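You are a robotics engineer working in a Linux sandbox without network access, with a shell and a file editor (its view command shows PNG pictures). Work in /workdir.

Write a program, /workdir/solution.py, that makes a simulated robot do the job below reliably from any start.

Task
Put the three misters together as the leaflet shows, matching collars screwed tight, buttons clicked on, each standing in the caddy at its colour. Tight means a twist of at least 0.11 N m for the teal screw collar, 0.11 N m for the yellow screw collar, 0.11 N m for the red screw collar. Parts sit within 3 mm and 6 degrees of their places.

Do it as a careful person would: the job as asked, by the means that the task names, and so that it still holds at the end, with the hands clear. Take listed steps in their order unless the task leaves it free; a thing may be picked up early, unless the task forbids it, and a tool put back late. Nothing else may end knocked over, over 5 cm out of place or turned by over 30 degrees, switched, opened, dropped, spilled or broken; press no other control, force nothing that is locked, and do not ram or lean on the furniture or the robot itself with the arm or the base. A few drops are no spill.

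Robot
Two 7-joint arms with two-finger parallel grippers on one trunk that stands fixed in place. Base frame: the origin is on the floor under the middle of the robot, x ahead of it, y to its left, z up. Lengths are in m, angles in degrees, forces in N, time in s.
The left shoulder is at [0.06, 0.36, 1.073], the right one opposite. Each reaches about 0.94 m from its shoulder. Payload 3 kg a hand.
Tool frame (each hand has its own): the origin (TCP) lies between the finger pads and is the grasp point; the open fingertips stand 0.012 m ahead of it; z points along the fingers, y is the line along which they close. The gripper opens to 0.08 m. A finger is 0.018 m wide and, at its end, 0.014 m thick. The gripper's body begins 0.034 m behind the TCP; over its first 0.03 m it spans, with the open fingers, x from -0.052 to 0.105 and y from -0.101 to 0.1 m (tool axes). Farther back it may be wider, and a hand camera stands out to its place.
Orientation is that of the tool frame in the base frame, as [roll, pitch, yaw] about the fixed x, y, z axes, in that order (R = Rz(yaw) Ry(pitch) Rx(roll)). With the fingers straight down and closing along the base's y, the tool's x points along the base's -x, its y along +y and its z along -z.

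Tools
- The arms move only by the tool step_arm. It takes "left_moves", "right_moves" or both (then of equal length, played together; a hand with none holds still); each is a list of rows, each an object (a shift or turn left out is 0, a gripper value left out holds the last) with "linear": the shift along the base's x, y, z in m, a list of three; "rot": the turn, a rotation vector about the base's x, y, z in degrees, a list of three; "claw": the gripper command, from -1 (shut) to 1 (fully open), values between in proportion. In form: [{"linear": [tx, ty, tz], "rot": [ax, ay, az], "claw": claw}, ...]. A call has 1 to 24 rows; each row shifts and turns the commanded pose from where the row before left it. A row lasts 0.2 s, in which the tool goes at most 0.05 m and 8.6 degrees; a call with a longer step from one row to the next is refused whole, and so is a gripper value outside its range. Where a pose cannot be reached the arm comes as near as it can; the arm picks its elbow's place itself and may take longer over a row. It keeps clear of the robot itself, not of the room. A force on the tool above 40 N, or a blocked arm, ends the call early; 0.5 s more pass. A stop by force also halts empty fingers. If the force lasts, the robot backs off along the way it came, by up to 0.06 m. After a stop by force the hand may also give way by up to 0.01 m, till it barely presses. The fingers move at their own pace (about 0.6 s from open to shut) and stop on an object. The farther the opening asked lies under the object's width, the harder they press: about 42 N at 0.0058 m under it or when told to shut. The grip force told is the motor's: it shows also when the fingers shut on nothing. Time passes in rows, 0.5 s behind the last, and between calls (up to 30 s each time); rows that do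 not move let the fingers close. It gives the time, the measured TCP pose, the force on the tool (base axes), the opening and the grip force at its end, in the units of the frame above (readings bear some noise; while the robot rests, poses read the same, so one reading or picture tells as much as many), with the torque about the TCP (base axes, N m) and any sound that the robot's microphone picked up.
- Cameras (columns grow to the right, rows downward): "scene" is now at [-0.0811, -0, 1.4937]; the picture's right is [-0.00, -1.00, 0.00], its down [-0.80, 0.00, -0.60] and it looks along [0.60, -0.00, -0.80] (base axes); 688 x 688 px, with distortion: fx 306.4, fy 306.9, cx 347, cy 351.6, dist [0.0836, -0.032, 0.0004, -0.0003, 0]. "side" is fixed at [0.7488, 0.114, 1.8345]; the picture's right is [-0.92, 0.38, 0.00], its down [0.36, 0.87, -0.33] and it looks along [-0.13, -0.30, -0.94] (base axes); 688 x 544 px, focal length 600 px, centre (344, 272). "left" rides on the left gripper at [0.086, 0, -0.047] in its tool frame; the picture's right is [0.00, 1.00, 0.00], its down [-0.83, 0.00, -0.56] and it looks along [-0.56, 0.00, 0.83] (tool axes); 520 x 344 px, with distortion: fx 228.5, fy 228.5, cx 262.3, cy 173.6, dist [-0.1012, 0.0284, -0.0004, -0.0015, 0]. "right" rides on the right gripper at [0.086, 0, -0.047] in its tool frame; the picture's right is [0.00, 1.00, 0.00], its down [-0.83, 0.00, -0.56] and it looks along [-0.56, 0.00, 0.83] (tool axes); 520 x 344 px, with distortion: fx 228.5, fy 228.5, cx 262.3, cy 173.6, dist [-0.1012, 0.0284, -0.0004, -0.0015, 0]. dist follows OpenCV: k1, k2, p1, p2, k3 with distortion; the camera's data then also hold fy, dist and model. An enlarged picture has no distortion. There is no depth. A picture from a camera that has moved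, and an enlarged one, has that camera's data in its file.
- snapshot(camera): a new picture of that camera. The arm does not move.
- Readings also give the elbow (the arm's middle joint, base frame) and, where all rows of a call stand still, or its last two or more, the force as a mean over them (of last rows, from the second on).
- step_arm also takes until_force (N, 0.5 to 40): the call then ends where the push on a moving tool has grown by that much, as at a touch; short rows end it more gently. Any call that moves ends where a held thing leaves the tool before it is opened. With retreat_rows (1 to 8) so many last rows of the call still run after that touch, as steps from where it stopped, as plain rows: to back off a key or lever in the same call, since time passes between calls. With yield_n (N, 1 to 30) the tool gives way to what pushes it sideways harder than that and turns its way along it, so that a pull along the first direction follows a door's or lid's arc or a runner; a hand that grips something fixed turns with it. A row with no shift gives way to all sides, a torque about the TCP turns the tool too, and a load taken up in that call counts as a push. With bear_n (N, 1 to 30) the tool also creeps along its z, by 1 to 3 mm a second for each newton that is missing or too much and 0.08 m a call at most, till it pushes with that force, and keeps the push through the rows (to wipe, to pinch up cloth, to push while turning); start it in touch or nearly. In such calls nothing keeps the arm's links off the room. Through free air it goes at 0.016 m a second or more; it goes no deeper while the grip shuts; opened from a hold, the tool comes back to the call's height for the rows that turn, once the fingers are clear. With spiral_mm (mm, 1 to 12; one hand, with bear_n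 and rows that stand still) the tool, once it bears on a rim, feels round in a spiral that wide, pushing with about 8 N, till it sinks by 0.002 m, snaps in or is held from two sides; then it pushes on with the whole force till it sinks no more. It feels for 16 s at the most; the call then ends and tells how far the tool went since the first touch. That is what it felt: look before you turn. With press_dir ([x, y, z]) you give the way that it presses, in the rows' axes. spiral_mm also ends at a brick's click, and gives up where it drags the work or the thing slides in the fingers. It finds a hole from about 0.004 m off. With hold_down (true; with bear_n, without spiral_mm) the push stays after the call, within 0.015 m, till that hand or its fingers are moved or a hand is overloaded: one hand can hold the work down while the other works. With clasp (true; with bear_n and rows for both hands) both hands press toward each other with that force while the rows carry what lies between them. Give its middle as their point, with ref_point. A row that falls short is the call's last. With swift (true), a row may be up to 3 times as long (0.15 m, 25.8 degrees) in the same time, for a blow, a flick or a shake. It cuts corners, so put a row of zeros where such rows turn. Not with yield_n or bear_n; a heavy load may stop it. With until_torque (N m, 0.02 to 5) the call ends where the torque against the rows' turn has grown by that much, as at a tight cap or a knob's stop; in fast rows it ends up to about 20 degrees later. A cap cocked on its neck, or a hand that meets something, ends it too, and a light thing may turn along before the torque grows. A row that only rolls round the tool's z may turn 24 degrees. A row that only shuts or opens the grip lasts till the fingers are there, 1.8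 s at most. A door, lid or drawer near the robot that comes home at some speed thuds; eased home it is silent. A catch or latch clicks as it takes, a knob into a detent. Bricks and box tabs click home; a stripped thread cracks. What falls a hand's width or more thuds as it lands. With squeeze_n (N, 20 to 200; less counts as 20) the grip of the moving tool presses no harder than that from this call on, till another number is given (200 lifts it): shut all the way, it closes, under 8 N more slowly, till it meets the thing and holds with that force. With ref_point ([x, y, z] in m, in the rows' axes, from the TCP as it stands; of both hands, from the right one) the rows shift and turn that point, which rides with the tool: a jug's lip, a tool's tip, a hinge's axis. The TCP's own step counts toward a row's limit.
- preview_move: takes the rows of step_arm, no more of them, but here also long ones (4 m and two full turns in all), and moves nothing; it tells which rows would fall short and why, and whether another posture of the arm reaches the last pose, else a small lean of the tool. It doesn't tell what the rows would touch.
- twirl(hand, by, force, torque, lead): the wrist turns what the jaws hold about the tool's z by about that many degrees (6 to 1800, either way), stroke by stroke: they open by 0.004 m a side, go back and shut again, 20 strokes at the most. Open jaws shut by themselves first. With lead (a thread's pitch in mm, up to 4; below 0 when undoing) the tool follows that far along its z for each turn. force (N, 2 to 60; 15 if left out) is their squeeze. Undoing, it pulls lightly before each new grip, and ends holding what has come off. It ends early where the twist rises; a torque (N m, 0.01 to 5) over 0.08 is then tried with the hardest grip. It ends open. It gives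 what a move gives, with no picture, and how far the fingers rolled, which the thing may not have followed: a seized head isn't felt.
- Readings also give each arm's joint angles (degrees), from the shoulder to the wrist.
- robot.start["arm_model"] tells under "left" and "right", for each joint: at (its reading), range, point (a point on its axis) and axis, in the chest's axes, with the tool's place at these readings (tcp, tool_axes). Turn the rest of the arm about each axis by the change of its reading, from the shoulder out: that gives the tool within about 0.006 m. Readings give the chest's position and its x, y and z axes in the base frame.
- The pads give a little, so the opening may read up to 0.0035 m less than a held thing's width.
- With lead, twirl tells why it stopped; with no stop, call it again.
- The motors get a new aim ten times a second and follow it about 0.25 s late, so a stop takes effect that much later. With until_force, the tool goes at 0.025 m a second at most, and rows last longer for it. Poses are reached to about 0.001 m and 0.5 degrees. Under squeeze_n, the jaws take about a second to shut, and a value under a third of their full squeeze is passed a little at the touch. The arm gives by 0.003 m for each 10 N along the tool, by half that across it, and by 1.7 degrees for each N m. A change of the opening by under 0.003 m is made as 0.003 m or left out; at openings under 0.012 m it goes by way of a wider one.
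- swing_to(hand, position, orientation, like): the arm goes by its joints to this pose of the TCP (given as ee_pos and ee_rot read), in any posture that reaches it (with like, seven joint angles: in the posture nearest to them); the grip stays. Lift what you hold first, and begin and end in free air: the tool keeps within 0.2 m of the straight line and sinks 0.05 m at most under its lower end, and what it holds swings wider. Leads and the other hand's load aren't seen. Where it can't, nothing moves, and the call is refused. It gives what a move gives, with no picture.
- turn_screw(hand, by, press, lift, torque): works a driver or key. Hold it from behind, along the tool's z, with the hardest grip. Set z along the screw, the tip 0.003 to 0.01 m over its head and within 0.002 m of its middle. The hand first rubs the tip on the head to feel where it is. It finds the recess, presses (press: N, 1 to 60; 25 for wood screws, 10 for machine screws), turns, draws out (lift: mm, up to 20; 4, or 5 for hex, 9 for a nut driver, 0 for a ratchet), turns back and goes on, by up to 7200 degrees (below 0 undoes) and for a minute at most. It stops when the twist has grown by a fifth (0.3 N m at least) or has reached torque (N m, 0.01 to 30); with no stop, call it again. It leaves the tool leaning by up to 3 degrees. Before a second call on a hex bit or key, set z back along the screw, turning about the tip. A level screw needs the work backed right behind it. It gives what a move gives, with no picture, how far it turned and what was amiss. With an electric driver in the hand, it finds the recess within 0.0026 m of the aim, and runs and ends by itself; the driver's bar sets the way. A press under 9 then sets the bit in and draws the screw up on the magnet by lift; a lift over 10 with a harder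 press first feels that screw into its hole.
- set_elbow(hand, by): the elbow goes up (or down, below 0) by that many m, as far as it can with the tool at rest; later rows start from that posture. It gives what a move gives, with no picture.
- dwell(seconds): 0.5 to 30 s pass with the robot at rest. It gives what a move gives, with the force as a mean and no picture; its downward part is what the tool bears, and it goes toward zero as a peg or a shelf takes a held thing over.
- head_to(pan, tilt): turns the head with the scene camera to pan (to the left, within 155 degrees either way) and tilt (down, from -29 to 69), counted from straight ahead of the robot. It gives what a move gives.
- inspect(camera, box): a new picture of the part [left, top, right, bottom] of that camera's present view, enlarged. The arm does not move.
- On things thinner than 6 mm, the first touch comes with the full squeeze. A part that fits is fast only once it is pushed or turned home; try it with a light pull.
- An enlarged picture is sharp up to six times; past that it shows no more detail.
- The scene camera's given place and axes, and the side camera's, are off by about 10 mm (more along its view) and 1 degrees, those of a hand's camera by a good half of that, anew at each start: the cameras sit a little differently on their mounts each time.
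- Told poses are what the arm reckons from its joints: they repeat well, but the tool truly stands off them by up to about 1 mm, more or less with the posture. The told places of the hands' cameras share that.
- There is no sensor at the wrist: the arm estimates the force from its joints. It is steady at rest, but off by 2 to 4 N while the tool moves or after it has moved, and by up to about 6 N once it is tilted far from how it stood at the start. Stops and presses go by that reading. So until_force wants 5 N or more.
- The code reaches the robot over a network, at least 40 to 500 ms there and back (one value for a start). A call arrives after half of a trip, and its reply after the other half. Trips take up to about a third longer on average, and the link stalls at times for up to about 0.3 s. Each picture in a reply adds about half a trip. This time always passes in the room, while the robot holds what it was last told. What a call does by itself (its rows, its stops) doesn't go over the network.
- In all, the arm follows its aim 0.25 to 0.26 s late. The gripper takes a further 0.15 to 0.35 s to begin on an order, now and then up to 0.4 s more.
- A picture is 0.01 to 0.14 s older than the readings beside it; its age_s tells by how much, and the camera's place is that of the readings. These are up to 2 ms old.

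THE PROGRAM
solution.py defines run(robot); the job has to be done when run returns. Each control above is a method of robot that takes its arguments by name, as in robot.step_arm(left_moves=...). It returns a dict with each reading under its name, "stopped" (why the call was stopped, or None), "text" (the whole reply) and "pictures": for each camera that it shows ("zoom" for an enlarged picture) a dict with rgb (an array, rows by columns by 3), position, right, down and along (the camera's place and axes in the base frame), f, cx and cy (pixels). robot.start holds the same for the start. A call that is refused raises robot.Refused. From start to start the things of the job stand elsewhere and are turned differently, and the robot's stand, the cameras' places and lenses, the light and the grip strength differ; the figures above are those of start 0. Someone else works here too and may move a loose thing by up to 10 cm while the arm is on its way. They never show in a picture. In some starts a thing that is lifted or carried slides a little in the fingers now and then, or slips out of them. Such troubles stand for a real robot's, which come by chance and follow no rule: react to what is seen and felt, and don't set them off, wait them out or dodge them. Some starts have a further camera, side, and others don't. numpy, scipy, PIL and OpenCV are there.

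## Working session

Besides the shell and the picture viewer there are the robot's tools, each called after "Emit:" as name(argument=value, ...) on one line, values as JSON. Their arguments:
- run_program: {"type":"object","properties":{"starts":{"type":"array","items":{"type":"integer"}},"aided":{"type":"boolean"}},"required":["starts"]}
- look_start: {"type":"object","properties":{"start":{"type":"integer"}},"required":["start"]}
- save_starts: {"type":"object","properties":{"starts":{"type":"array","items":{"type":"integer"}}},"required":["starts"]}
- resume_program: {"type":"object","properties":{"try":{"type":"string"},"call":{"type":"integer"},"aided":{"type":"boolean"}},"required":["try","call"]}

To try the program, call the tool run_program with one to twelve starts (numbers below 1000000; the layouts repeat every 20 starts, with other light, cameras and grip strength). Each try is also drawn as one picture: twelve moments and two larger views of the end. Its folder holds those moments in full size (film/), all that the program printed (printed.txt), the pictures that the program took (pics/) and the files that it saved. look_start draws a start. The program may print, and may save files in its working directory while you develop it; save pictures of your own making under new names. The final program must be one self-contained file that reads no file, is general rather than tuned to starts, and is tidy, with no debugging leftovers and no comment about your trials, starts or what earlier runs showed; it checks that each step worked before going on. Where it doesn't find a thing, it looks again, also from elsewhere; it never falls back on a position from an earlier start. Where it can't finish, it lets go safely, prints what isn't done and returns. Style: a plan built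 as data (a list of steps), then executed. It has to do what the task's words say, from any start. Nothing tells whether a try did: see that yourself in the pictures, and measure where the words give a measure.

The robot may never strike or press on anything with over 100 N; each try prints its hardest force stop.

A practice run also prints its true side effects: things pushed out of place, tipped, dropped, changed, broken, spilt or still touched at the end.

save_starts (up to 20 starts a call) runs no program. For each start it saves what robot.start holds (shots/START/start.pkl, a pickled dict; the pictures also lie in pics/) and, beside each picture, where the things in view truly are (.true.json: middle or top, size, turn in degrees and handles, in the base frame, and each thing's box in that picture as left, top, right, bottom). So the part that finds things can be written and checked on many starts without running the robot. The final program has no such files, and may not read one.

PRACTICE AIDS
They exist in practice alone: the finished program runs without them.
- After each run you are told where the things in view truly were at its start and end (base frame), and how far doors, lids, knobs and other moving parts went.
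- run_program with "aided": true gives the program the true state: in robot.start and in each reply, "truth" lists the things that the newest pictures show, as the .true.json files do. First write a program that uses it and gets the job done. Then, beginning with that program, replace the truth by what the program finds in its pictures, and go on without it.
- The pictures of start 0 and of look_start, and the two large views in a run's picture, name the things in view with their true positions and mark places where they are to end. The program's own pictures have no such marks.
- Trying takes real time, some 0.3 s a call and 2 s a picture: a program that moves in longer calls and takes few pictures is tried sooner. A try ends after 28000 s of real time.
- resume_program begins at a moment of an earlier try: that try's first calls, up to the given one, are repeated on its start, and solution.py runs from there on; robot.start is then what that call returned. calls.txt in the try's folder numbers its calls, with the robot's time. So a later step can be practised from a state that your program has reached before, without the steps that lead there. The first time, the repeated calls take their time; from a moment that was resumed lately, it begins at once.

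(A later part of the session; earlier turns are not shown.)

```bash
cd /workdir; cat src/d_find.py src/e_room.py src/e_search.py
```

```text
# ---------------------------------------------------------------------------- finding things

class Chart:
    """Several pictures laid onto level planes over the table, to vote for where things are."""
    CELL = 2.5 * MM

    def __init__(self, views, area=AREA):
        self.views = views
        self.xs, self.ys = (np.arange(*span, self.CELL) for span in area)
        self.grid = np.stack(np.meshgrid(self.xs, self.ys, [0.0], indexing="ij"), -1)[:, :, 0]
        self.classes = [view.classes() for view in views]
        self.planes = {}

    def plane(self, height):
        if height not in self.planes:
            points = self.grid + (TABLE + height) * UP
            self.planes[height] = []
            for view in self.views:
                pixels = view.project(points).astype(np.float32)
                steep = unit(view.eye - points)[..., 2].astype(np.float32)
                self.planes[height].append((pixels, sample(view.open, pixels) * ramp(steep, 0.35, 0.7)))
        return self.planes[height]

    def layer(self, name, height):
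        """How much each cell looks like that surface at that height over the table."""
        plane = self.plane(height)
        votes = sum(sample(c[name], pixels) * weight for c, (pixels, weight) in zip(self.classes, plane))
        return votes / (sum(weight for _, weight in plane) + 0.05)

    def patch(self, size, heading=0.0):
        """Coordinates along and across heading of a square patch of cells."""
        span = np.arange(-round(size / self.CELL), round(size / self.CELL) + 1) * self.CELL
        x, y = np.meshgrid(span, span, indexing="ij")
        c, s, _ = level(heading)
        return x * c + y * s, y * c - x * s

    def mean(self, layer, inside):
        kernel = inside.astype(np.float32)
        return cv2.filter2D(layer, -1, kernel / kernel.sum(), borderType=cv2.BORDER_CONSTANT)

    def ring(self, layer, inner, outer):
        radius = np.hypot(*self.patch(outer))
        return self.mean(layer, (radius >= inner) & (radius <= outer))

    def peaks(self, score, count, gap=0.02):
        score, found = score.copy(), []
        for _ in range(count):
            i, j = np.unravel_index(score.argmax(), score.shape)
            found.append((float(score[i, j]), at_height(self.grid[i, j], TABLE)))
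            score[np.linalg.norm(self.grid - self.grid[i, j], axis=2) < gap] = -9
        return found

    def value(self, layer, point):
        cell = (np.array(point[:2]) - (self.xs[0], self.ys[0])) / self.CELL
        return float(sample(layer, [cell[::-1]])[0])

    def caddies(self):
        """The likeliest places of the caddy."""
        wood, headings, scores = self.layer("wood", CADDY_SIZE[2]), range(0, 360, 6), []
        for heading in headings:
            u, v = self.patch(0.125, heading)
            rim = np.maximum(np.abs(u) - CADDY_SIZE[0] / 2, np.abs(v + HOLE_BACK) - CADDY_SIZE[1] / 2)
            hole = np.min([np.hypot(u - k * HOLE_PITCH, v) for k in (-1, 0, 1)], 0)
            scores.append(self.mean(wood, (rim < -4 * MM) & (hole > HOLE_RADIUS + 3 * MM))
                          - self.mean(wood, hole < HOLE_RADIUS - 4 * MM)
                          - 0.5 * self.mean(wood, (rim > 6 * MM) & (rim < 20 * MM)))
        return [Caddy(middle, *self.dabs(middle, headings[np.argmax([self.value(s, middle) for s in scores])]))
                for _, middle in self.peaks(np.max(scores, 0), 3, 0.03)]

    def stand(self):
        """The likeliest drying stand: its score, its middle and its heading."""
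        wood, best = self.layer("wood", STAND_SIZE[2]), []
        for heading in range(0, 180, 3):
            u, v = self.patch(0.1, heading)
            rim = np.maximum(np.abs(u) - STAND_SIZE[0] / 2, np.abs(v) - STAND_TOP_WIDTH / 2)
            hole = np.min([np.hypot(u - k * PUMP_PITCH, v) for k in (-1, 0, 1)], 0)
            score = (self.mean(wood, (rim < -2 * MM) & (hole > 13 * MM))
                     - 0.5 * self.mean(wood, hole < 7 * MM)
                     - 0.5 * self.mean(wood, (rim > 2 * MM) & (rim < 12 * MM)))
            best.append((*self.peaks(score, 1)[0], heading))
        return max(best, key=lambda b: b[0])

    def pail(self):
        """The likeliest water pail: its score and its middle."""
        pale = self.layer("pale", PAIL_HEIGHT)
        score = (self.ring(self.layer("blue", 0.0), 0, 0.65 * PAIL_RADIUS) - self.ring(pale, 0, PAIL_RADIUS - 0.005)
                 + 0.5 * self.ring(pale, PAIL_RADIUS + 0.005, PAIL_RADIUS + 0.025))
        return self.peaks(score, 1)[0]

    def likeness(self, kind, colour):
        """For each cell, how much it looks as if such a part stood there."""
        if kind == "bottle":
            layers = [(self.layer(colour, h), r * MM) for h, r in ((0.005, 20), (0.04, 20), (0.07, 20), (0.095, 11))]
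            cores = [self.ring(layer, 0, r - 3 * MM) for layer, r in layers]
            rims = [self.ring(layer, r + 3 * MM, r + 12 * MM) for layer, r in layers]
            return 0.5 * (np.min(cores, 0) + np.mean(cores, 0)) - np.mean(rims, 0)
        if kind == "collar":
            paint = self.layer(colour, 0.012)
            return (self.ring(paint, 7 * MM, 13 * MM) - self.ring(paint, 20 * MM, 27 * MM)
                    - 0.5 * self.ring(self.layer(colour, 0.06), 0, 10 * MM))
        dark = self.layer("dark", 0.008)
        return (self.ring(dark, 0, 6 * MM) - self.ring(dark, 13 * MM, 19 * MM)
                - 0.5 * (1 - self.ring(self.layer("pale", 0.0), 14 * MM, 22 * MM)))

    def dabs(self, middle, heading):
        """The heading that has the paint dabs in front, and their colours from left to right."""
        paint = {c: self.ring(self.layer(c, CADDY_SIZE[2]), 0, 8 * MM) for c in COLOURS}

        def fit(choice):
            along, back = level(choice[0]), level(choice[0] + 90)
            return sum(self.value(paint[c], middle + k * HOLE_PITCH * along - DAB_FRONT * back)
                       for k, c in zip((-1, 0, 1), choice[1]))
        return max(itertools.product((heading, heading + 180), itertools.permutations(COLOURS)), key=fit)


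@dataclass
class Caddy:
    middle: np.ndarray
    heading: float
    colours: tuple

    def hole(self, colour):
        shift = (self.colours.index(colour) - 1) * HOLE_PITCH * level(self.heading)
        return at_height(self.middle + shift, CADDY_FLOOR)

    @property
    def numbers(self):
        return np.r_[self.middle[:2], self.heading]

    @property
    def points(self):
        origin, axes = self.pose(self.numbers)
        return origin + self.outline(None, None)[0] @ axes.T

    def place(self, numbers):
        self.middle, self.heading = at_height(numbers, TABLE), float(numbers[2])

    @staticmethod
    def pose(numbers):
        return at_height(numbers, TABLE + CADDY_SIZE[2]), turn([0, 0, numbers[2]])

    @staticmethod
    def outline(view, numbers):
        """The rims of the holes and the border of the top."""
        ring = circle(HOLE_RADIUS, 0, 36)
        points = [ring + (k * HOLE_PITCH, 0, 0) for k in (-1, 0, 1)]
        tangents = [unit(np.cross(UP, ring))] * 3
        half = np.array([CADDY_SIZE[0], CADDY_SIZE[1], 0]) / 2
        corners = half * [(-1, -1, 0), (1, -1, 0), (1, 1, 0), (-1, 1, 0)] - (0, HOLE_BACK, 0)
        for a, b in zip(corners, np.roll(corners, -1, 0)):
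            points.append(np.linspace(a, b, int(np.linalg.norm(b - a) / 0.008))[1:-1])
            tangents.append(np.tile(unit(b - a), (len(points[-1]), 1)))
        return np.vstack(points), np.vstack(tangents)


def measure_white(views):
    """The colour of the bare table in these pictures."""
    grid = np.stack(np.meshgrid(*(np.arange(*span, 0.01) for span in AREA), [TABLE]), -1)[:, :, 0]
    found = []
    for view in views:
        pixels = view.project(grid)
        found.append(sample(view.smooth, pixels)[sample(view.open, pixels) > 0.9])
    rgb = np.vstack(found)
    rgb = rgb[np.ptp(rgb, axis=1) < 0.3 * rgb.max(1)]
    return np.median(rgb[rgb.mean(1) > 0.75 * np.percentile(rgb.mean(1), 85)], 0)


def calibrate(views, guesses, reach):
    """Correct one camera's place so that all its pictures agree on the caddy.

    Returns the best of these guesses at the caddy, and the share of its outline that agrees.
    """
    camera = views[0].camera
    spread = [0.01, 0.01, 5] + [0.005] * 3 + [0.7] * 3
    fits = [(caddy, *align(views, Caddy.outline, Caddy.pose, np.r_[caddy.numbers, camera.correction],
                           spread, reach, correction=lambda x: x[3:])) for caddy in guesses]
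    caddy, x, share = max(fits, key=lambda fit: fit[2])
    camera.correction = x[3:]
    caddy.place(x[:3])
    return caddy, share


# ---------------------------------------------------------------------------- obstacles

def feature_cloud(views):
    """Points over the table on which pairs of pictures agree."""
    sift, matcher = cv2.SIFT_create(contrastThreshold=0.02), cv2.BFMatcher()
    features = []
    for view in views:
        grey = cv2.cvtColor(view.rgb, cv2.COLOR_RGB2GRAY)
        keys, marks = sift.detectAndCompute(grey, (view.open > 0.5).astype(np.uint8))
        if len(keys) > 2:
            features.append((view.eye, view.rays(np.array([k.pt for k in keys]) - 0.25), marks))
    cloud = [np.zeros((0, 3))]
    for (eye_a, rays_a, marks_a), (eye_b, rays_b, marks_b) in itertools.combinations(features, 2):
        pairs = [(best.queryIdx, best.trainIdx) for best, second in matcher.knnMatch(marks_a, marks_b, 2)
                 if best.distance < 0.85 * second.distance]
        if not pairs:
            continue
        a, b = rays_a[[i for i, _ in pairs]], rays_b[[j for _, j in pairs]]
        cosine, base = (a * b).sum(1), eye_b - eye_a
        sine2 = np.maximum(1 - cosine ** 2, 1e-9)
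        reach_a = (a @ base - cosine * (b @ base)) / sine2
        reach_b = (cosine * (a @ base) - b @ base) / sine2
        on_a, on_b = eye_a + reach_a[:, None] * a, eye_b + reach_b[:, None] * b
        good = ((np.linalg.norm(on_a - on_b, axis=1) < 1.5 * MM) & (sine2 > 0.02)
                & (np.minimum(reach_a, reach_b) > 0.1) & (on_a[:, 2] > TABLE + 0.02))
        cloud.append((on_a + on_b)[good] / 2)
    return np.vstack(cloud)


def find_leaflet(cloud, caddy):
    """The middle of the leaning card's lower edge and its heading, from the print on its face."""
    width, _, height = LEAFLET_SIZE
    cloud = cloud[cloud[:, 2] < TABLE + height]
    best = (LEAFLET_VOTES, None, None, None)
    for heading in np.arange(-180, 0, 1.0):
        edge = cloud @ level(heading + 90) - (cloud[:, 2] - TABLE) * LEAFLET_LEAN
        on_face = np.abs(edge[:, None] - edge) < 0.005
        votes = on_face.sum(1)
        if len(votes) and votes.max() > best[0]:
            chosen = on_face[votes.argmax()]
            best = (votes.max(), heading, edge[chosen].mean(), cloud[chosen] @ level(heading))
    _, heading, edge, along = best
    if heading is None:
        return None
    along = along[(np.abs(along[:, None] - along) < 0.015).sum(1) >= 5]
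    if len(along) == 0:
        return None
    half = width / 2 - LEAFLET_BORDER
    beyond = np.median(along) > caddy @ level(heading)
    middle = np.percentile(along, 1) + half if beyond else np.percentile(along, 99) - half
    return at_height(middle * level(heading) + edge * level(heading + 90), TABLE), heading


@dataclass(frozen=True)
class Block:
    """An obstacle between two heights: a rectangle of these half sizes, grown by radius."""
    middle: np.ndarray
    top: float
    radius: float = 0.0
    half: tuple = (0.0, 0.0)
    heading: float = 0.0
    bottom: float = 0.0

    def beside(self, points):
        c, s, _ = level(self.heading)
        x, y = points[..., 0] - self.middle[0], points[..., 1] - self.middle[1]
        u, v = np.abs(x * c + y * s) - self.half[0], np.abs(y * c - x * s) - self.half[1]
        return np.hypot(np.maximum(u, 0), np.maximum(v, 0)) - self.radius

    def gap(self, points, slack):
        """The room at these points. Heights are well known, so room above counts threefold."""
        aside = np.maximum(self.beside(points), self.bottom - points[..., 2])
        return np.maximum(aside - slack, 3 * (points[..., 2] - self.top - slack))


def leaflet_blocks(edge, heading):
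    """The easel: its foot, its leaning board in slices, and the struts behind the board."""
    width, depth, height = LEAFLET_SIZE

    def piece(front, back, low, high, inset=0.0):
        return Block(edge + (front + back) / 2 * level(heading + 90), TABLE + high, 0.002,
                     (width / 2 - inset, (back - front) / 2), heading, TABLE + low)

    blocks = [piece(0, depth, 0, 2 * MM)]
    for low, high in itertools.pairwise(np.linspace(0, height, 13)):
        blocks.append(piece(low * LEAFLET_LEAN, high * LEAFLET_LEAN, low - 0.012, high))
    for low, high in itertools.pairwise(np.linspace(0, 0.8 * height, 5)):
        blocks.append(piece(high * LEAFLET_LEAN, depth - 0.3 * low, 0, high, inset=0.05))
    return blocks


def least_gap(points, slack, blocks):
    """The least room along the last axis of points. Blocks that leave ample room are not counted."""
    reach = AMPLE + np.max(slack)
    flat, slack = points.reshape(-1, 3), np.broadcast_to(slack, points.shape[:-1]).ravel()
    x, y, z = (column.astype(np.float32) for column in (flat[:, 0], flat[:, 1], flat[:, 2] - slack))
    gaps = 3 * (z - TABLE)
    for block in blocks:
        c, s, _ = np.abs(level(block.heading))
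        size = np.array([[c, s], [s, c]]) @ block.half + block.radius + reach
        (x0, y0), (x1, y1) = (block.middle[:2] - size).tolist(), (block.middle[:2] + size).tolist()
        near = np.flatnonzero((z < float(block.top) + AMPLE / 3) & (x > x0) & (x < x1) & (y > y0) & (y < y1))
        if len(near):
            gaps[near] = np.minimum(gaps[near], block.gap(flat[near], slack[near]))
    return gaps.reshape(points.shape[:-1]).min(-1).astype(float)


def in_sight(eye, points, blocks):
    """Which of these points no block hides from the eye."""
    way = np.arange(4, 130, 6)[:, None] * MM * unit(eye - points)[:, None]
    return least_gap(points[:, None] + way, 0.0, blocks) > 0


def hand_points(opening):
    """Points on the hand in its tool frame, and the slack that each is to have."""
    def slab(x0, x1, y, z):
        return [(a, b, z) for a in np.linspace(x0, x1, int((x1 - x0) / 0.018) + 2)
                for b in np.linspace(-y, y, int(2 * y / 0.018) + 2)]

    fingers = [(x, side * (opening / 2 + y), z)
               for z, half, outer in ((0.0123, 0.009, 0.014), (0.0, 0.009, 0.018),
                                      (-0.012, 0.010, 0.022), (-0.023, 0.011, 0.027))
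               for x in (-half, 0, half) for y in (0, outer) for side in (-1, 1)]
    body = [p for z, x in ((-0.034, 0.021), (-0.055, 0.025), (-0.075, 0.028), (-0.095, 0.031))
            for p in slab(-x, x, 0.101, z)]
    body += slab(-0.052, -0.03, 0.017, -0.044) + slab(-0.052, 0.084, 0.017, -0.07)
    body += [(x, y, z) for x, z in ((0.075, -0.052), (0.091, -0.041), (0.105, -0.061)) for y in (-0.013, 0.013)]
    body += [p for r, z in ((0.045, -0.104), (0.06, -0.14), (0.06, -0.19)) for p in circle(r, z, 14)]
    return np.array(fingers + body), np.r_[np.zeros(len(fingers)), np.full(len(body), 5 * MM)]


# ---------------------------------------------------------------------------- things that have fallen

def hunt(views, shape, surface, near, chance):
    """Likely poses of a part that may lie or lean anywhere about near, as (score, middle, axes).

    The pictures vote for the cells of a box over the table. Many random poses are nudged
    till their insides are full of votes and their surroundings empty.
    """
    chart, cell = Chart(views, [(a - 0.3, a + 0.3) for a in near[:2]]), np.array([Chart.CELL, Chart.CELL, 5 * MM])
    votes = []
    for height in np.arange(0, 0.15, cell[2]):
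        votes.append(chart.layer(surface, height) * ramp(sum(weight for _, weight in chart.plane(height)), 1, 3))
        chart.planes.clear()
    votes, corner = np.stack(votes, -1), at_height(chart.grid[0, 0], TABLE)
    inside = np.vstack([circle(0.6 * r, z, 6) for r, z in shape.slices()]) - shape.middle
    outside = np.vstack([circle(r + 6 * MM, z, 6) for r, z in shape.slices()]) - shape.middle
    ends = [circle(0.4 * shape.radius, side * (shape.length / 2 + 6 * MM), 6) for side in (-1, 1)]

    def score(middles, axes):
        core, shell = (middles[:, None] + p @ axes.transpose(0, 2, 1) for p in (inside, np.vstack([outside, *ends])))
        full, empty = (ndimage.map_coordinates(votes, ((p - corner) / cell).T, order=1, mode="nearest").mean(0)
                       for p in (core, shell))
        return (full - empty - 20 * np.maximum(TABLE - core[..., 2].min(1), 0)
                - 0.7 * np.maximum(np.hypot(*(middles - near)[:, :2].T) - 0.1, 0))

    size = int(4 * shape.radius / chart.CELL) + 5
    odds = np.maximum(votes - ndimage.uniform_filter(votes, (size, size, 1)), 0).astype(float) ** 4 + 1e-9
    odds *= np.exp(-np.linalg.norm(chart.grid[..., :2] - near[:2], axis=2) / 0.1)[..., None]
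    cells = np.unravel_index(chance.choice(odds.size, 8000, p=odds.ravel() / odds.sum()), odds.shape)
    middles = corner + cell * np.transpose(cells)
    axes = Rotation.from_quat(chance.normal(size=(len(middles), 4))).as_matrix()
    scores = score(middles, axes)
    for spread in np.geomspace(1, 0.1, 36):
        keep = np.argsort(-scores)[:int(0.93 * len(scores))]
        middles, axes, scores = middles[keep], axes[keep], scores[keep]
        turned = turn(chance.normal(0, 20 * spread, middles.shape)) @ axes
        turned[chance.random(len(keep)) < 0.1] *= (1, -1, -1)
        shifted = middles + spread * (chance.normal(0, 8 * MM, middles.shape)
                                      + chance.normal(0, 0.2 * shape.length, (len(keep), 1)) * axes[:, :, 2])
        new = score(shifted, turned)
        better = new > scores
        middles[better], axes[better], scores[better] = shifted[better], turned[better], new[better]
    found = []
    for i in np.argsort(-scores):
        if all(np.linalg.norm(middles[i] - middle) > 0.022 for _, middle, _ in found):
            found.append((scores[i], middles[i], axes[i]))
    return found


def fit_fallen(views, shape, surface, middle, axes, blocks):
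    """The pose of a part that lies anyhow about this guess, as (share, foot, axis)."""
    def refine(middle, axes, reach):
        def pose(x):
            turned = axes @ turn([*x[3:], 0])
            return x[:3] - turned @ shape.middle, turned

        def outline(view, x):
            foot, turned = pose(x)
            points, tangents = shape.outline(view, foot, turned)
            clear = in_sight(view.eye, foot + points @ turned.T, blocks)
            shown.append(clear.mean())
            return points[clear], tangents[clear]

        shown = []
        x, share = align(views, outline, pose, (*middle, 0, 0), (reach, reach, reach, 20, 20), reach)
        foot, turned = pose(x)
        sunk = TABLE - (foot + shape.rings() @ turned.T)[..., 2].min()
        return share * ramp(np.mean(shown[-len(views):]), 0.0, 0.3) * ramp(sunk, 0.02, 0.004), x[:3], turned

    def merit(fit):
        """An underside shows one more rim, so it wins a tie."""
        return fit[0] - 0.04 * fit[2][2, 2]

    ways = range(0, 180, 45) if shape.length < 0.03 else [bearing(axes[:, 2])]
    starts = [axes, np.eye(3), *(turn([0, 0, way]) @ turn([0, 90, 0]) for way in ways)]
    fits = [refine(middle, start * flip, 0.011) for start in starts for flip in (1, (1, -1, -1))]
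    for count, reach in ((6, 0.006), (3, 0.003)):
        fits = [refine(*fit[1:], reach) for fit in sorted(fits, key=merit)[-count:]]
    share, middle, axes = max(fits, key=merit)
    foot = middle - axes @ shape.middle
    if surface != "white":
        paint = np.percentile([paint_share(view, shape, foot, axes, surface) for view in views], 70)
        share *= ramp(paint, 0.1, 0.5)
    return share, foot, axes[:, 2]
```

```bash
cd /workdir; cat src/f_arm.py src/g_bench.py
```

```text
# ---------------------------------------------------------------------------- the arms

class Link:
    """The robot's controls, its latest readings and what it has heard."""

    def __init__(self, robot):
        self.robot, self.state, self.heard = robot, robot.start, ""

    def call(self, control, **arguments):
        try:
            reply = getattr(self.robot, control)(**arguments)
        except self.robot.Refused as refusal:
            raise Trouble(f"{control} was refused: {refusal}") from refusal
        if "left_ee_pos" in reply:
            self.state = reply
        self.heard += str(reply.get("heard") or "")
        return reply


class Arm:
    def __init__(self, link, side):
        self.link, self.side = link, side
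        self.sign = 1 if side == "left" else -1
        self.shoulder = np.array([0.06, 0.36 * self.sign, 1.073])
        self.rest = Pose(np.array([0.35, 0.50 * self.sign, 1.22]), 0.0)
        self.heading, self.camera, self.hold = 0.0, None, None

    def reading(self, name):
        return np.array(self.link.state[f"{self.side}_{name}"], float)

    @property
    def tcp(self):
        return self.reading("ee_pos")

    @property
    def axes(self):
        return Rotation.from_euler("xyz", self.reading("ee_rot"), degrees=True).as_matrix()

    @property
    def opening(self):
        return float(self.reading("opening"))

    @property
    def pose(self):
        axes = self.axes
        heading = self.heading + wrap(bearing(axes[:, 1]) - 90 - self.heading)
        return Pose(self.tcp, heading, np.degrees(np.arctan2(axes[:, 2] @ level(heading), -axes[2, 2])))

    def headings(self, point):
        """The headings that the last joint allows over this point, in clockwise order."""
        return np.sort(bearing(point - self.shoulder) + self.sign * np.arange(-195, 106, 10))[::-1]

    def wrists(self, tcps, axes):
        """Where the wrist is for these places and axes of the tool."""
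        along = axes[:, :, 2]
        span = tcps - 0.207 * along - self.shoulder
        return self.shoulder + span - 0.088 * unit(span - (span * along).sum(1, keepdims=True) * along)

    def stretch(self, tcps, axes):
        return np.linalg.norm(self.wrists(tcps, axes) - self.shoulder, axis=1)

    def step(self, rows, **options):
        """Play any number of rows, up to the first stop."""
        for first in range(0, len(rows), 20):
            part = rows[first:first + 20]
            reply = self.link.call("step_arm", **{f"{self.side}_moves": part}, **options)
            planned = self.heading + sum(row.get("rot", (0, 0, 0))[2] for row in part)
            self.heading = (self.heading + planned) / 2 if reply.get("stopped") else planned
            self.heading = self.pose.heading
            if reply.get("stopped"):
                break
        return reply

    def raise_elbow(self):
        """Left to itself, the elbow wanders to one side till a joint is at its end."""
        if abs(self.reading("joint angles")[2]) > 15:
            self.link.call("set_elbow", hand=self.side, by=0.3)

    def straighten(self):
        """At rest, undo a twist of the arm that raising the elbow has not cured."""
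        if abs(self.reading("joint angles")[2]) > 30:
            self.link.call("swing_to", hand=self.side, position=self.rest.tcp.tolist(),
                           orientation=[180, 0, 180], like=REST_POSTURE)

    def move(self, goal, stride=0.04):
        """Go straight to goal through free air."""
        for _ in range(4):
            tcp, axes, rows = self.tcp, self.axes, []
            if np.linalg.norm(tcp - goal.tcp) < 2.5 * MM and np.linalg.norm(turn_between(axes, goal.axes)) < 1.2:
                return
            for pose in self.pose.towards(goal, stride, 7.5):
                rows.append({"linear": (pose.tcp - tcp).tolist(), "rot": turn_between(axes, pose.axes).tolist()})
                tcp, axes = pose.tcp, pose.axes
            stopped = self.step(rows).get("stopped")
            if stopped:
                raise Trouble(f"the {self.side} arm was stopped: {stopped}")
        raise Trouble(f"the {self.side} arm does not reach {np.round(goal.tcp, 3)}")

    def settle(self, goal, point=(0.0, 0.0, 0.0)):
        """Go to goal so exactly that this point of the tool is right, seen from above."""
        self.move(goal, 0.015)
        for _ in range(4):
            error = goal.tcp + goal.axes @ point - self.tcp - self.axes @ point
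            if np.hypot(*error[:2]) < 0.3 * MM:
                return
            self.step([{"linear": error.tolist()}])

    def touch(self, z):
        """Sink to height z, or until something is felt twice at one height. True if it was."""
        felt = np.inf
        for _ in range(12):
            depth = self.tcp[2] - z
            if depth < 0.8 * MM:
                return False
            count = int(depth / (2 * MM if depth < 0.025 else 5 * MM)) + 1
            if self.step([{"linear": [0, 0, -depth / count]}] * count, until_force=5.5).get("stopped"):
                if felt - self.tcp[2] < 1.0 * MM:
                    break
                felt = self.tcp[2]
        return True

    def bear(self, force, rows):
        return self.step(rows, bear_n=force, press_dir=[0, 0, -1])

    def roll(self, angle, centre):
        """Rows that turn the hand about the upright through centre."""
        lever = at_height(self.tcp - centre, 0.0)
        if np.linalg.norm(lever) < 0.5 * MM and abs(self.pose.tilt) < 0.8:
            count = int(abs(angle) / 18) + 1
            return [{"rot": [0, 0, angle / count]}] * count
        count = int(abs(angle) / 8) + 1
        places = [turn([0, 0, angle * k / count]) @ lever for k in range(count + 1)]
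        return [{"linear": shift.tolist(), "rot": [0, 0, angle / count]} for shift in np.diff(places, axis=0)]

    def open(self, width):
        if abs(self.opening - width) > 2 * MM:
            self.step([{"claw": min(width / 0.04 - 1, 1.0)}])

    def shut(self, width):
        """Grip, and make sure that something of this width is held."""
        self.step([{"claw": -1.0}])
        if not self.grips(width):
            raise Trouble(f"the {self.side} hand shut to {self.opening / MM:.1f} mm")

    def grips(self, width):
        """Whether the fingers are on something of this width, or with None on anything."""
        return self.opening > 0.6 * MM if width is None else -3.5 * MM < self.opening - width < 1.5 * MM

    def look(self, points=None, margin=0.008):
        """A picture at rest: the whole view, or enlarged around these points."""
        self.link.call("dwell", seconds=0.5)
        if points is None:
            picture = self.link.call("snapshot", camera=self.side)["pictures"][self.side]
            self.camera = self.camera or Camera(picture, self.tcp, self.axes)
        else:
            points = points.reshape(-1, 3)
            whole = View(self.camera.picture, self.camera, self.tcp, self.axes, self.opening)
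            pixels, size = whole.project(points), np.array(whole.open.shape[::-1])
            extent = np.ptp(pixels, axis=0) + 2 * margin * whole.scale(points.mean(0))
            extent = size * np.clip((extent / size).max(), 1 / 5, 1)
            corner = np.clip((pixels.min(0) + pixels.max(0) - extent) / 2, 0, size - extent)
            box = [int(n) for n in (*corner, *(corner + extent))]
            picture = self.link.call("inspect", camera=self.side, box=box)["pictures"]["zoom"]
        return View(picture, self.camera, self.tcp, self.axes, self.opening)


# ---------------------------------------------------------------------------- what is on the table

@dataclass(frozen=True)
class Kind:
    """A kind of part. Over, near and seat are heights of its foot on the way to its place."""
    name: str
    shape: Shape        # as it shows where it waits
    whole: Shape        # as it shows in the hand
    width: float        # where it is gripped
    tips: float         # the height of the fingertips over its foot
    rise: float         # the lift that takes it clear of where it waits
    over: float         # clear above its place
    near: float         # just before it can touch
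    seat: float         # where it comes to rest
    play: float         # a touch further than this from the seat is something else

    @property
    def opening(self):
        return self.width + 0.011

    def grip(self, foot, heading, tilt):
        return Pose(foot + (self.tips + finger_drop(tilt)) * UP, heading, tilt)

    def other_grips(self):
        """This kind as it is when taken at other places along it, straight across or askew, with that skew."""
        radii, heights = np.array(self.whole.profile).T * MM
        for z in np.linspace(heights[0] + 0.008, heights[-1] - 0.008, int(self.whole.length / 0.028) + 1):
            stout = 2 * np.interp(z + np.arange(-16, 18) * MM, heights, radii).max()
            for skew in SKEWS:
                c, s, _ = np.abs(level(skew))
                width = np.clip((stout + 0.018 * s) / (c + 1e-9), 0.008, np.hypot(stout, self.whole.length))
                if width < 0.06:
                    yield replace(self, width=width, tips=z - 0.009), skew


def finger_drop(tilt):
    """How far the fingertips reach below the TCP."""
    return 0.0123 * np.cos(np.radians(tilt)) + 0.0088 * abs(np.sin(np.radians(tilt)))


BOTTLES = Kind("bottle", BOTTLE, BOTTLE, 0.022, 0.0867, 0.03, TABLE + 0.052, TABLE + 0.038, CADDY_FLOOR, 0.007)
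PUMPS = Kind("pump", PUMP, WHOLE_PUMP, 0.012, 0.0037, 0.105, TABLE + 0.214, TABLE + 0.142, TABLE + 0.107, 0.007)
COLLARS = Kind("collar", COLLAR, COLLAR, 0.029, 0.003, 0.03, TABLE + 0.150, TABLE + 0.121, TABLE + 0.100, 0.0035)
BUTTONS = Kind("button", BUTTON, BUTTON, 0.016, 0.003, 0.03, TABLE + 0.152, TABLE + 0.137, TABLE + 0.124, 0.0035)

# The body of a mister is its bottle with all that has been put onto it so far.
BARE, PUMPED, SCREWED, FINISHED = BODIES = [
    replace(BOTTLES, name="body", shape=whole.shoulders, whole=whole, width=width, tips=tips, rise=0.044)
    for whole, width, tips in ((BOTTLE, BOTTLES.width, BOTTLES.tips),
                               (BOTTLE.topped(0.099, PUMP), BOTTLES.width, BOTTLES.tips),
                               (MISTER, COLLARS.width, 0.090),
                               (MISTER.topped(0.115, BUTTON), COLLARS.width, 0.090))]
COLLAR_HOME = TABLE + 0.095


@dataclass(eq=False)
class Part:
    """One part of the mister of this colour. Its foot is None while it is not known.

    A part that is astray may have fallen.
    """
    kind: Kind
    colour: str
    foot: np.ndarray = None
    axis: np.ndarray = field(default_factory=UP.copy)
    fitted: bool = False
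    astray: bool = False
    last_seen: np.ndarray = None

    @property
    def surface(self):
        return {"pump": "white", "button": "dark"}.get(self.kind.name, self.colour)

    @property
    def width(self):
        """What the fingers should find; a fallen part may be taken anywhere."""
        return None if self.astray else self.kind.width

    @property
    def lean(self):
        return np.degrees(np.arccos(np.clip(self.axis[2], -1, 1)))

    @property
    def points(self):
        axes = turn(self.lean * level(bearing(self.axis) + 90))
        return self.foot + self.kind.whole.rings().reshape(-1, 3) @ axes.T

    @property
    def blocks(self):
        if self.lean:
            spots = [(self.foot + z * self.axis, r) for r, z in self.kind.whole.slices()]
            return [Block(spot, spot[2] + r, r) for spot, r in spots]
        profile = self.kind.shape.profile
        return [Block(self.foot, self.foot[2] + max(z for r, z in profile if r >= radius) * MM, radius * MM)
                for radius in {r for r, _ in profile}]

    def lose(self, place):
        self.foot, self.axis, self.fitted, self.astray, self.last_seen = None, UP, False, True, place

    def __str__(self):
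        return f"the {self.colour} mister's {self.kind.name}"


@dataclass
class Hold:
    """How a hand holds a part: the foot's offset from the TCP at the tilt that keeps it upright."""
    part: Part
    offset: np.ndarray
    tilt: float

    @property
    def kind(self):
        return self.part.kind

    def pose(self, foot, heading):
        return Pose(foot - turn([0, 0, heading]) @ self.offset, heading, self.tilt)

    def over(self, place, heading, tilt):
        """The pose that brings the part's lowest point to the height of this place, and its middle above it."""
        load = self.points @ attitude(heading, tilt).T
        return Pose(place - at_height((load.max(0) + load.min(0)) / 2, load[:, 2].min()), heading, tilt)

    @property
    def point(self):
        """The foot in the tool frame."""
        return attitude(0, self.tilt).T @ self.offset

    @property
    def points(self):
        """Points all over the part, in the tool frame."""
        return (self.offset + self.kind.whole.rings().reshape(-1, 3)) @ attitude(0, self.tilt)

    def refit(self, view):
        """Measure in a picture how the part sits in the fingers, in which it may have slid."""
        def pose(x):
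            axes = view.axes @ (turn([x[4], 0, 0]) @ attitude(0, x[3])).T
            return view.tcp + axes @ x[:3], axes

        best = (-1.0, None, 0.0)
        for slide in np.array([(0, 0, 0), (0, 0, -4), (0, 0, -8)]) * MM:
            x, share = align([view], lambda v, x: self.kind.whole.outline(v, *pose(x)), pose,
                             (*self.offset + slide, self.tilt, 0), (1.4 * MM, 0.4 * MM, 2 * MM, 2.0, 0.4), 0.004)
            merit = share - 0.12 * slide.any()
            if merit > best[0]:
                best = (merit, x, share)
            if share > 0.9:
                break
        _, x, share = best
        if share > FAIR_FIT:
            self.offset, self.tilt = attitude(0, x[3]) @ view.axes.T @ (pose(x)[0] - view.tcp), x[3]
        return share


class Bench:
    """Where everything was last seen."""

    def __init__(self):
        self.caddy = self.stand = self.leaflet = self.pail = None
        self.parts = {(kind, colour): Part(kind, colour)
                      for kind in (BOTTLES, PUMPS, COLLARS, BUTTONS) for colour in COLOURS}
        self.bare, self.elbow_room = np.zeros((0, 3)), np.zeros(0)
        self.kept_clear = []

    def part(self, kind, colour):
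        return self.parts[BOTTLES if kind in BODIES else kind, colour]

    @property
    def known(self):
        return [part for part in self.parts.values() if part.foot is not None]

    def loose(self, *kinds):
        return [part for part in self.known if part.kind in kinds and not (part.fitted or part.astray)]

    def mister(self, colour):
        return [part for part in self.known if part.fitted and part.colour == colour]

    def around(self, point):
        """The parts that are fitted on the upright through this point."""
        return [part for part in self.known if part.fitted and apart(part.foot, point) < 0.012]

    def join(self, colour, kind):
        """From now on, what is fitted to that mister counts as one body of this kind."""
        body = self.part(BOTTLES, colour)
        body.kind = kind
        for part in self.mister(colour):
            if part is not body:
                part.foot = None

    def displaced(self):
        """The bodies that have been taken out of the caddy."""
        return [part for part in self.parts.values() if part.kind in BODIES and not part.fitted]

    def movable(self, also_fitted):
        """What could be moved out of the way."""
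        bodies = [part for part in self.known if part.kind in BODIES and self.mister(part.colour) == [part]]
        return self.loose(BOTTLES, COLLARS, BUTTONS, *BODIES) + (bodies if also_fitted else [])

    def axis(self, colour):
        """A point on the axis of that mister."""
        bottle = self.part(BOTTLES, colour)
        return bottle.foot if bottle in self.mister(colour) else self.caddy.hole(colour)

    def slot(self, colour):
        """Where that mister's pump hangs in the stand."""
        middle, heading = self.stand
        return at_height(middle + (COLOURS.index(colour) - 1) * PUMP_PITCH * level(heading), TABLE + STAND_SIZE[2])

    def fixtures(self):
        blocks = leaflet_blocks(*self.leaflet) if self.leaflet else []
        if self.pail:
            blocks.append(self.pail)
        if self.caddy:
            blocks.append(Block(self.caddy.middle - HOLE_BACK * level(self.caddy.heading + 90),
                                TABLE + CADDY_SIZE[2], 0.0, np.array(CADDY_SIZE[:2]) / 2, self.caddy.heading))
        if self.stand:
            middle, heading = self.stand
            blocks += [Block(middle, TABLE + height, 0.002, (STAND_SIZE[0] / 2, width / 2), heading)
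                       for width, height in ((STAND_SIZE[1], 0.012), (STAND_TOP_WIDTH, STAND_SIZE[2]))]
        return blocks

    def blocks(self, skip=()):
        return self.fixtures() + [block for part in self.known if part not in skip for block in part.blocks]

    def filled(self):
        """Where the bottles and the pumps will be in the end."""
        return {part: at_height(self.caddy.hole(part.colour), part.kind.seat)
                for part in self.loose(BOTTLES, PUMPS, *BODIES)}

    @contextmanager
    def supposing(self, feet):
        """For planning ahead: these parts count as being at these places, or as gone."""
        real = {part: part.foot for part in feet}
        for part, foot in feet.items():
            part.foot = foot
        try:
            yield
        finally:
            for part, foot in real.items():
                part.foot = foot

    @staticmethod
    def hide(view, parts):
        for part in parts:
            view.cover(part.points)

    def hide_in_front(self, view, point, skip):
        """Mark the parts that stand between the camera and this point."""
        self.hide(view, [part for part in self.known if part not in skip and apart(part.foot, point) > 0.015
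                         and apart(part.foot, view.eye) < apart(point, view.eye)])

    def find_caddy(self, views):
        """Find the caddy with a camera that is not calibrated yet, so that its pictures differ a little."""
        views[0].camera.correction = np.zeros(6)
        guesses = [Chart(some).caddies()[0] for some in (views, *([view] for view in views[-4:]))]
        self.caddy, _ = calibrate(views, guesses, 0.018)
        self.caddy.heading, self.caddy.colours = Chart(views).dabs(self.caddy.middle, self.caddy.heading)

    def follow_caddy(self, views):
        """See whether the caddy has been moved."""
        fits = [align(views, Caddy.outline, Caddy.pose, guess.numbers, (0.01, 0.01, 5), 0.008)
                for guess in (self.caddy, *Chart(views).caddies())]
        numbers, share = max(fits, key=lambda fit: fit[1])
        if share < FAIR_FIT:
            raise Trouble("the caddy is not to be seen")
        if apart(numbers, self.caddy.middle) > 3 * MM or abs(wrap(numbers[2] - self.caddy.heading)) > 2:
            self.move_caddy(numbers)

    def move_caddy(self, numbers):
        holes = {colour: self.caddy.hole(colour) for colour in COLOURS}
        self.caddy.place(numbers)
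        for colour in COLOURS:
            for part in self.mister(colour):
                part.foot = part.foot + self.caddy.hole(colour) - holes[colour]

    def find_stand(self, chart):
        score, middle, heading = chart.stand()
        if score < 0.25:
            raise Trouble("the drying stand is not to be seen")
        if self.stand:
            heading = self.stand[1] + wrap(2 * (heading - self.stand[1])) / 2
        self.stand = middle, heading
        for pump in self.waiting(PUMPS):
            pump.foot = self.slot(pump.colour)

    def find_tall_things(self, views):
        chart, self.leaflet = Chart(views), None
        self.find_stand(chart)
        self.find_loose(chart, BOTTLES)
        cloud = feature_cloud(views)
        unknown = np.min([block.beside(cloud) for block in self.blocks()], 0) > 0.012
        self.leaflet = find_leaflet(cloud[unknown], self.caddy.middle)

    def waiting(self, *kinds):
        """The parts of these kinds that should be standing about, whether seen or not."""
        return [part for part in self.parts.values() if part.kind in kinds and not (part.fitted or part.astray)]

    def find_loose(self, chart, kind):
        """Give each waiting part of this kind the likeliest place that is not taken."""
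        for part in self.waiting(kind):
            part.foot = None
        for part in self.waiting(kind):
            score = chart.likeness(kind.name, part.colour)
            score -= np.maximum(np.linalg.norm(chart.grid[..., :2] - self.caddy.middle[:2], axis=2) - 0.36, 0) * 3
            for block in self.blocks():
                score[block.beside(chart.grid) < 0.6 * kind.shape.radius] = -1
            if part.last_seen is not None:
                score[Block(part.last_seen, 0).beside(chart.grid) < 0.012] *= 1.6
            best, place = chart.peaks(score, 1)[0]
            if best > 0.2:
                part.foot = part.last_seen = place

    def read(self, views):
        """Bring everything up to date from the pictures of a survey."""
        self.follow_caddy(views)
        score, middle = Chart(views, PAIL_AREA).pail()
        if score > 0.45:
            self.pail = Block(middle, TABLE + PAIL_HEIGHT + 0.005, PAIL_RADIUS + 0.008)
        chart = Chart(views)
        self.find_stand(chart)
        for part in self.waiting(COLLARS, BUTTONS):
            part.foot = None
        self.find_loose(chart, BOTTLES)
        views = [view.copy() for view in views]
        for view in views:
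            self.hide(view, [part for part in self.known if part.kind in (BOTTLES, *BODIES)])
        chart = Chart(views)
        self.find_loose(chart, COLLARS)
        self.find_loose(chart, BUTTONS)
        self.find_bare(chart)

    def guesses(self, views, part, chance):
        """Where a part that is astray may be, the likeliest first: (middle, axes) pairs."""
        views, shape = [view.copy() for view in views], part.kind.whole
        for view in views:
            self.hide(view, self.known)
        near = self.caddy.middle if part.last_seen is None else part.last_seen
        found = hunt(views, shape, part.surface, near, chance)[:4]
        homes = [self.slot(part.colour)] * (part.kind is PUMPS) + [at_height(self.axis(part.colour), part.kind.seat)]
        found += [(0.4, foot + shape.middle, np.eye(3)) for foot in homes]
        return [guess[1:] for guess in sorted(found, key=lambda guess: -guess[0])]

    def find_bare(self, chart):
        """The bare places on the table, and how far each is from tall things that are not the job's."""
        strange = chart.ring(chart.layer("pale", 0.08), 0, 0.015) < 0.12
        for block in self.blocks():
            strange &= block.beside(chart.grid) > 0.03
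        distance = cv2.distanceTransform((~strange).astype(np.uint8), cv2.DIST_L2, 5) * chart.CELL
        bare = chart.ring(chart.layer("pale", 0.0), 0, 0.04)[::6, ::6] > 0.85
        self.bare, self.elbow_room = chart.grid[::6, ::6][bare] + TABLE * UP, distance[::6, ::6][bare]

    def free_spot(self, arm, part):
        """A bare place on the table, well away from other things and easy to reach."""
        if len(self.bare) == 0:
            raise Trouble("no bare place on the table is known")
        with self.supposing(self.filled()):
            later = self.blocks([part])
        room = np.min([block.beside(self.bare) - 0.4 * min(block.top - TABLE, 0.1)
                       for block in self.blocks([part]) + later + self.kept_clear], 0)
        far = np.max([np.linalg.norm(self.bare - at_height(self.caddy.middle, TABLE), axis=1) - 0.2,
                      np.linalg.norm(self.bare - at_height(arm.shoulder, TABLE), axis=1) - 0.68], 0)
        room = np.minimum(room, self.elbow_room - 0.11)
        return self.bare[(np.minimum(room, 0.05) - 0.3 * np.maximum(far, 0)).argmax()]
```

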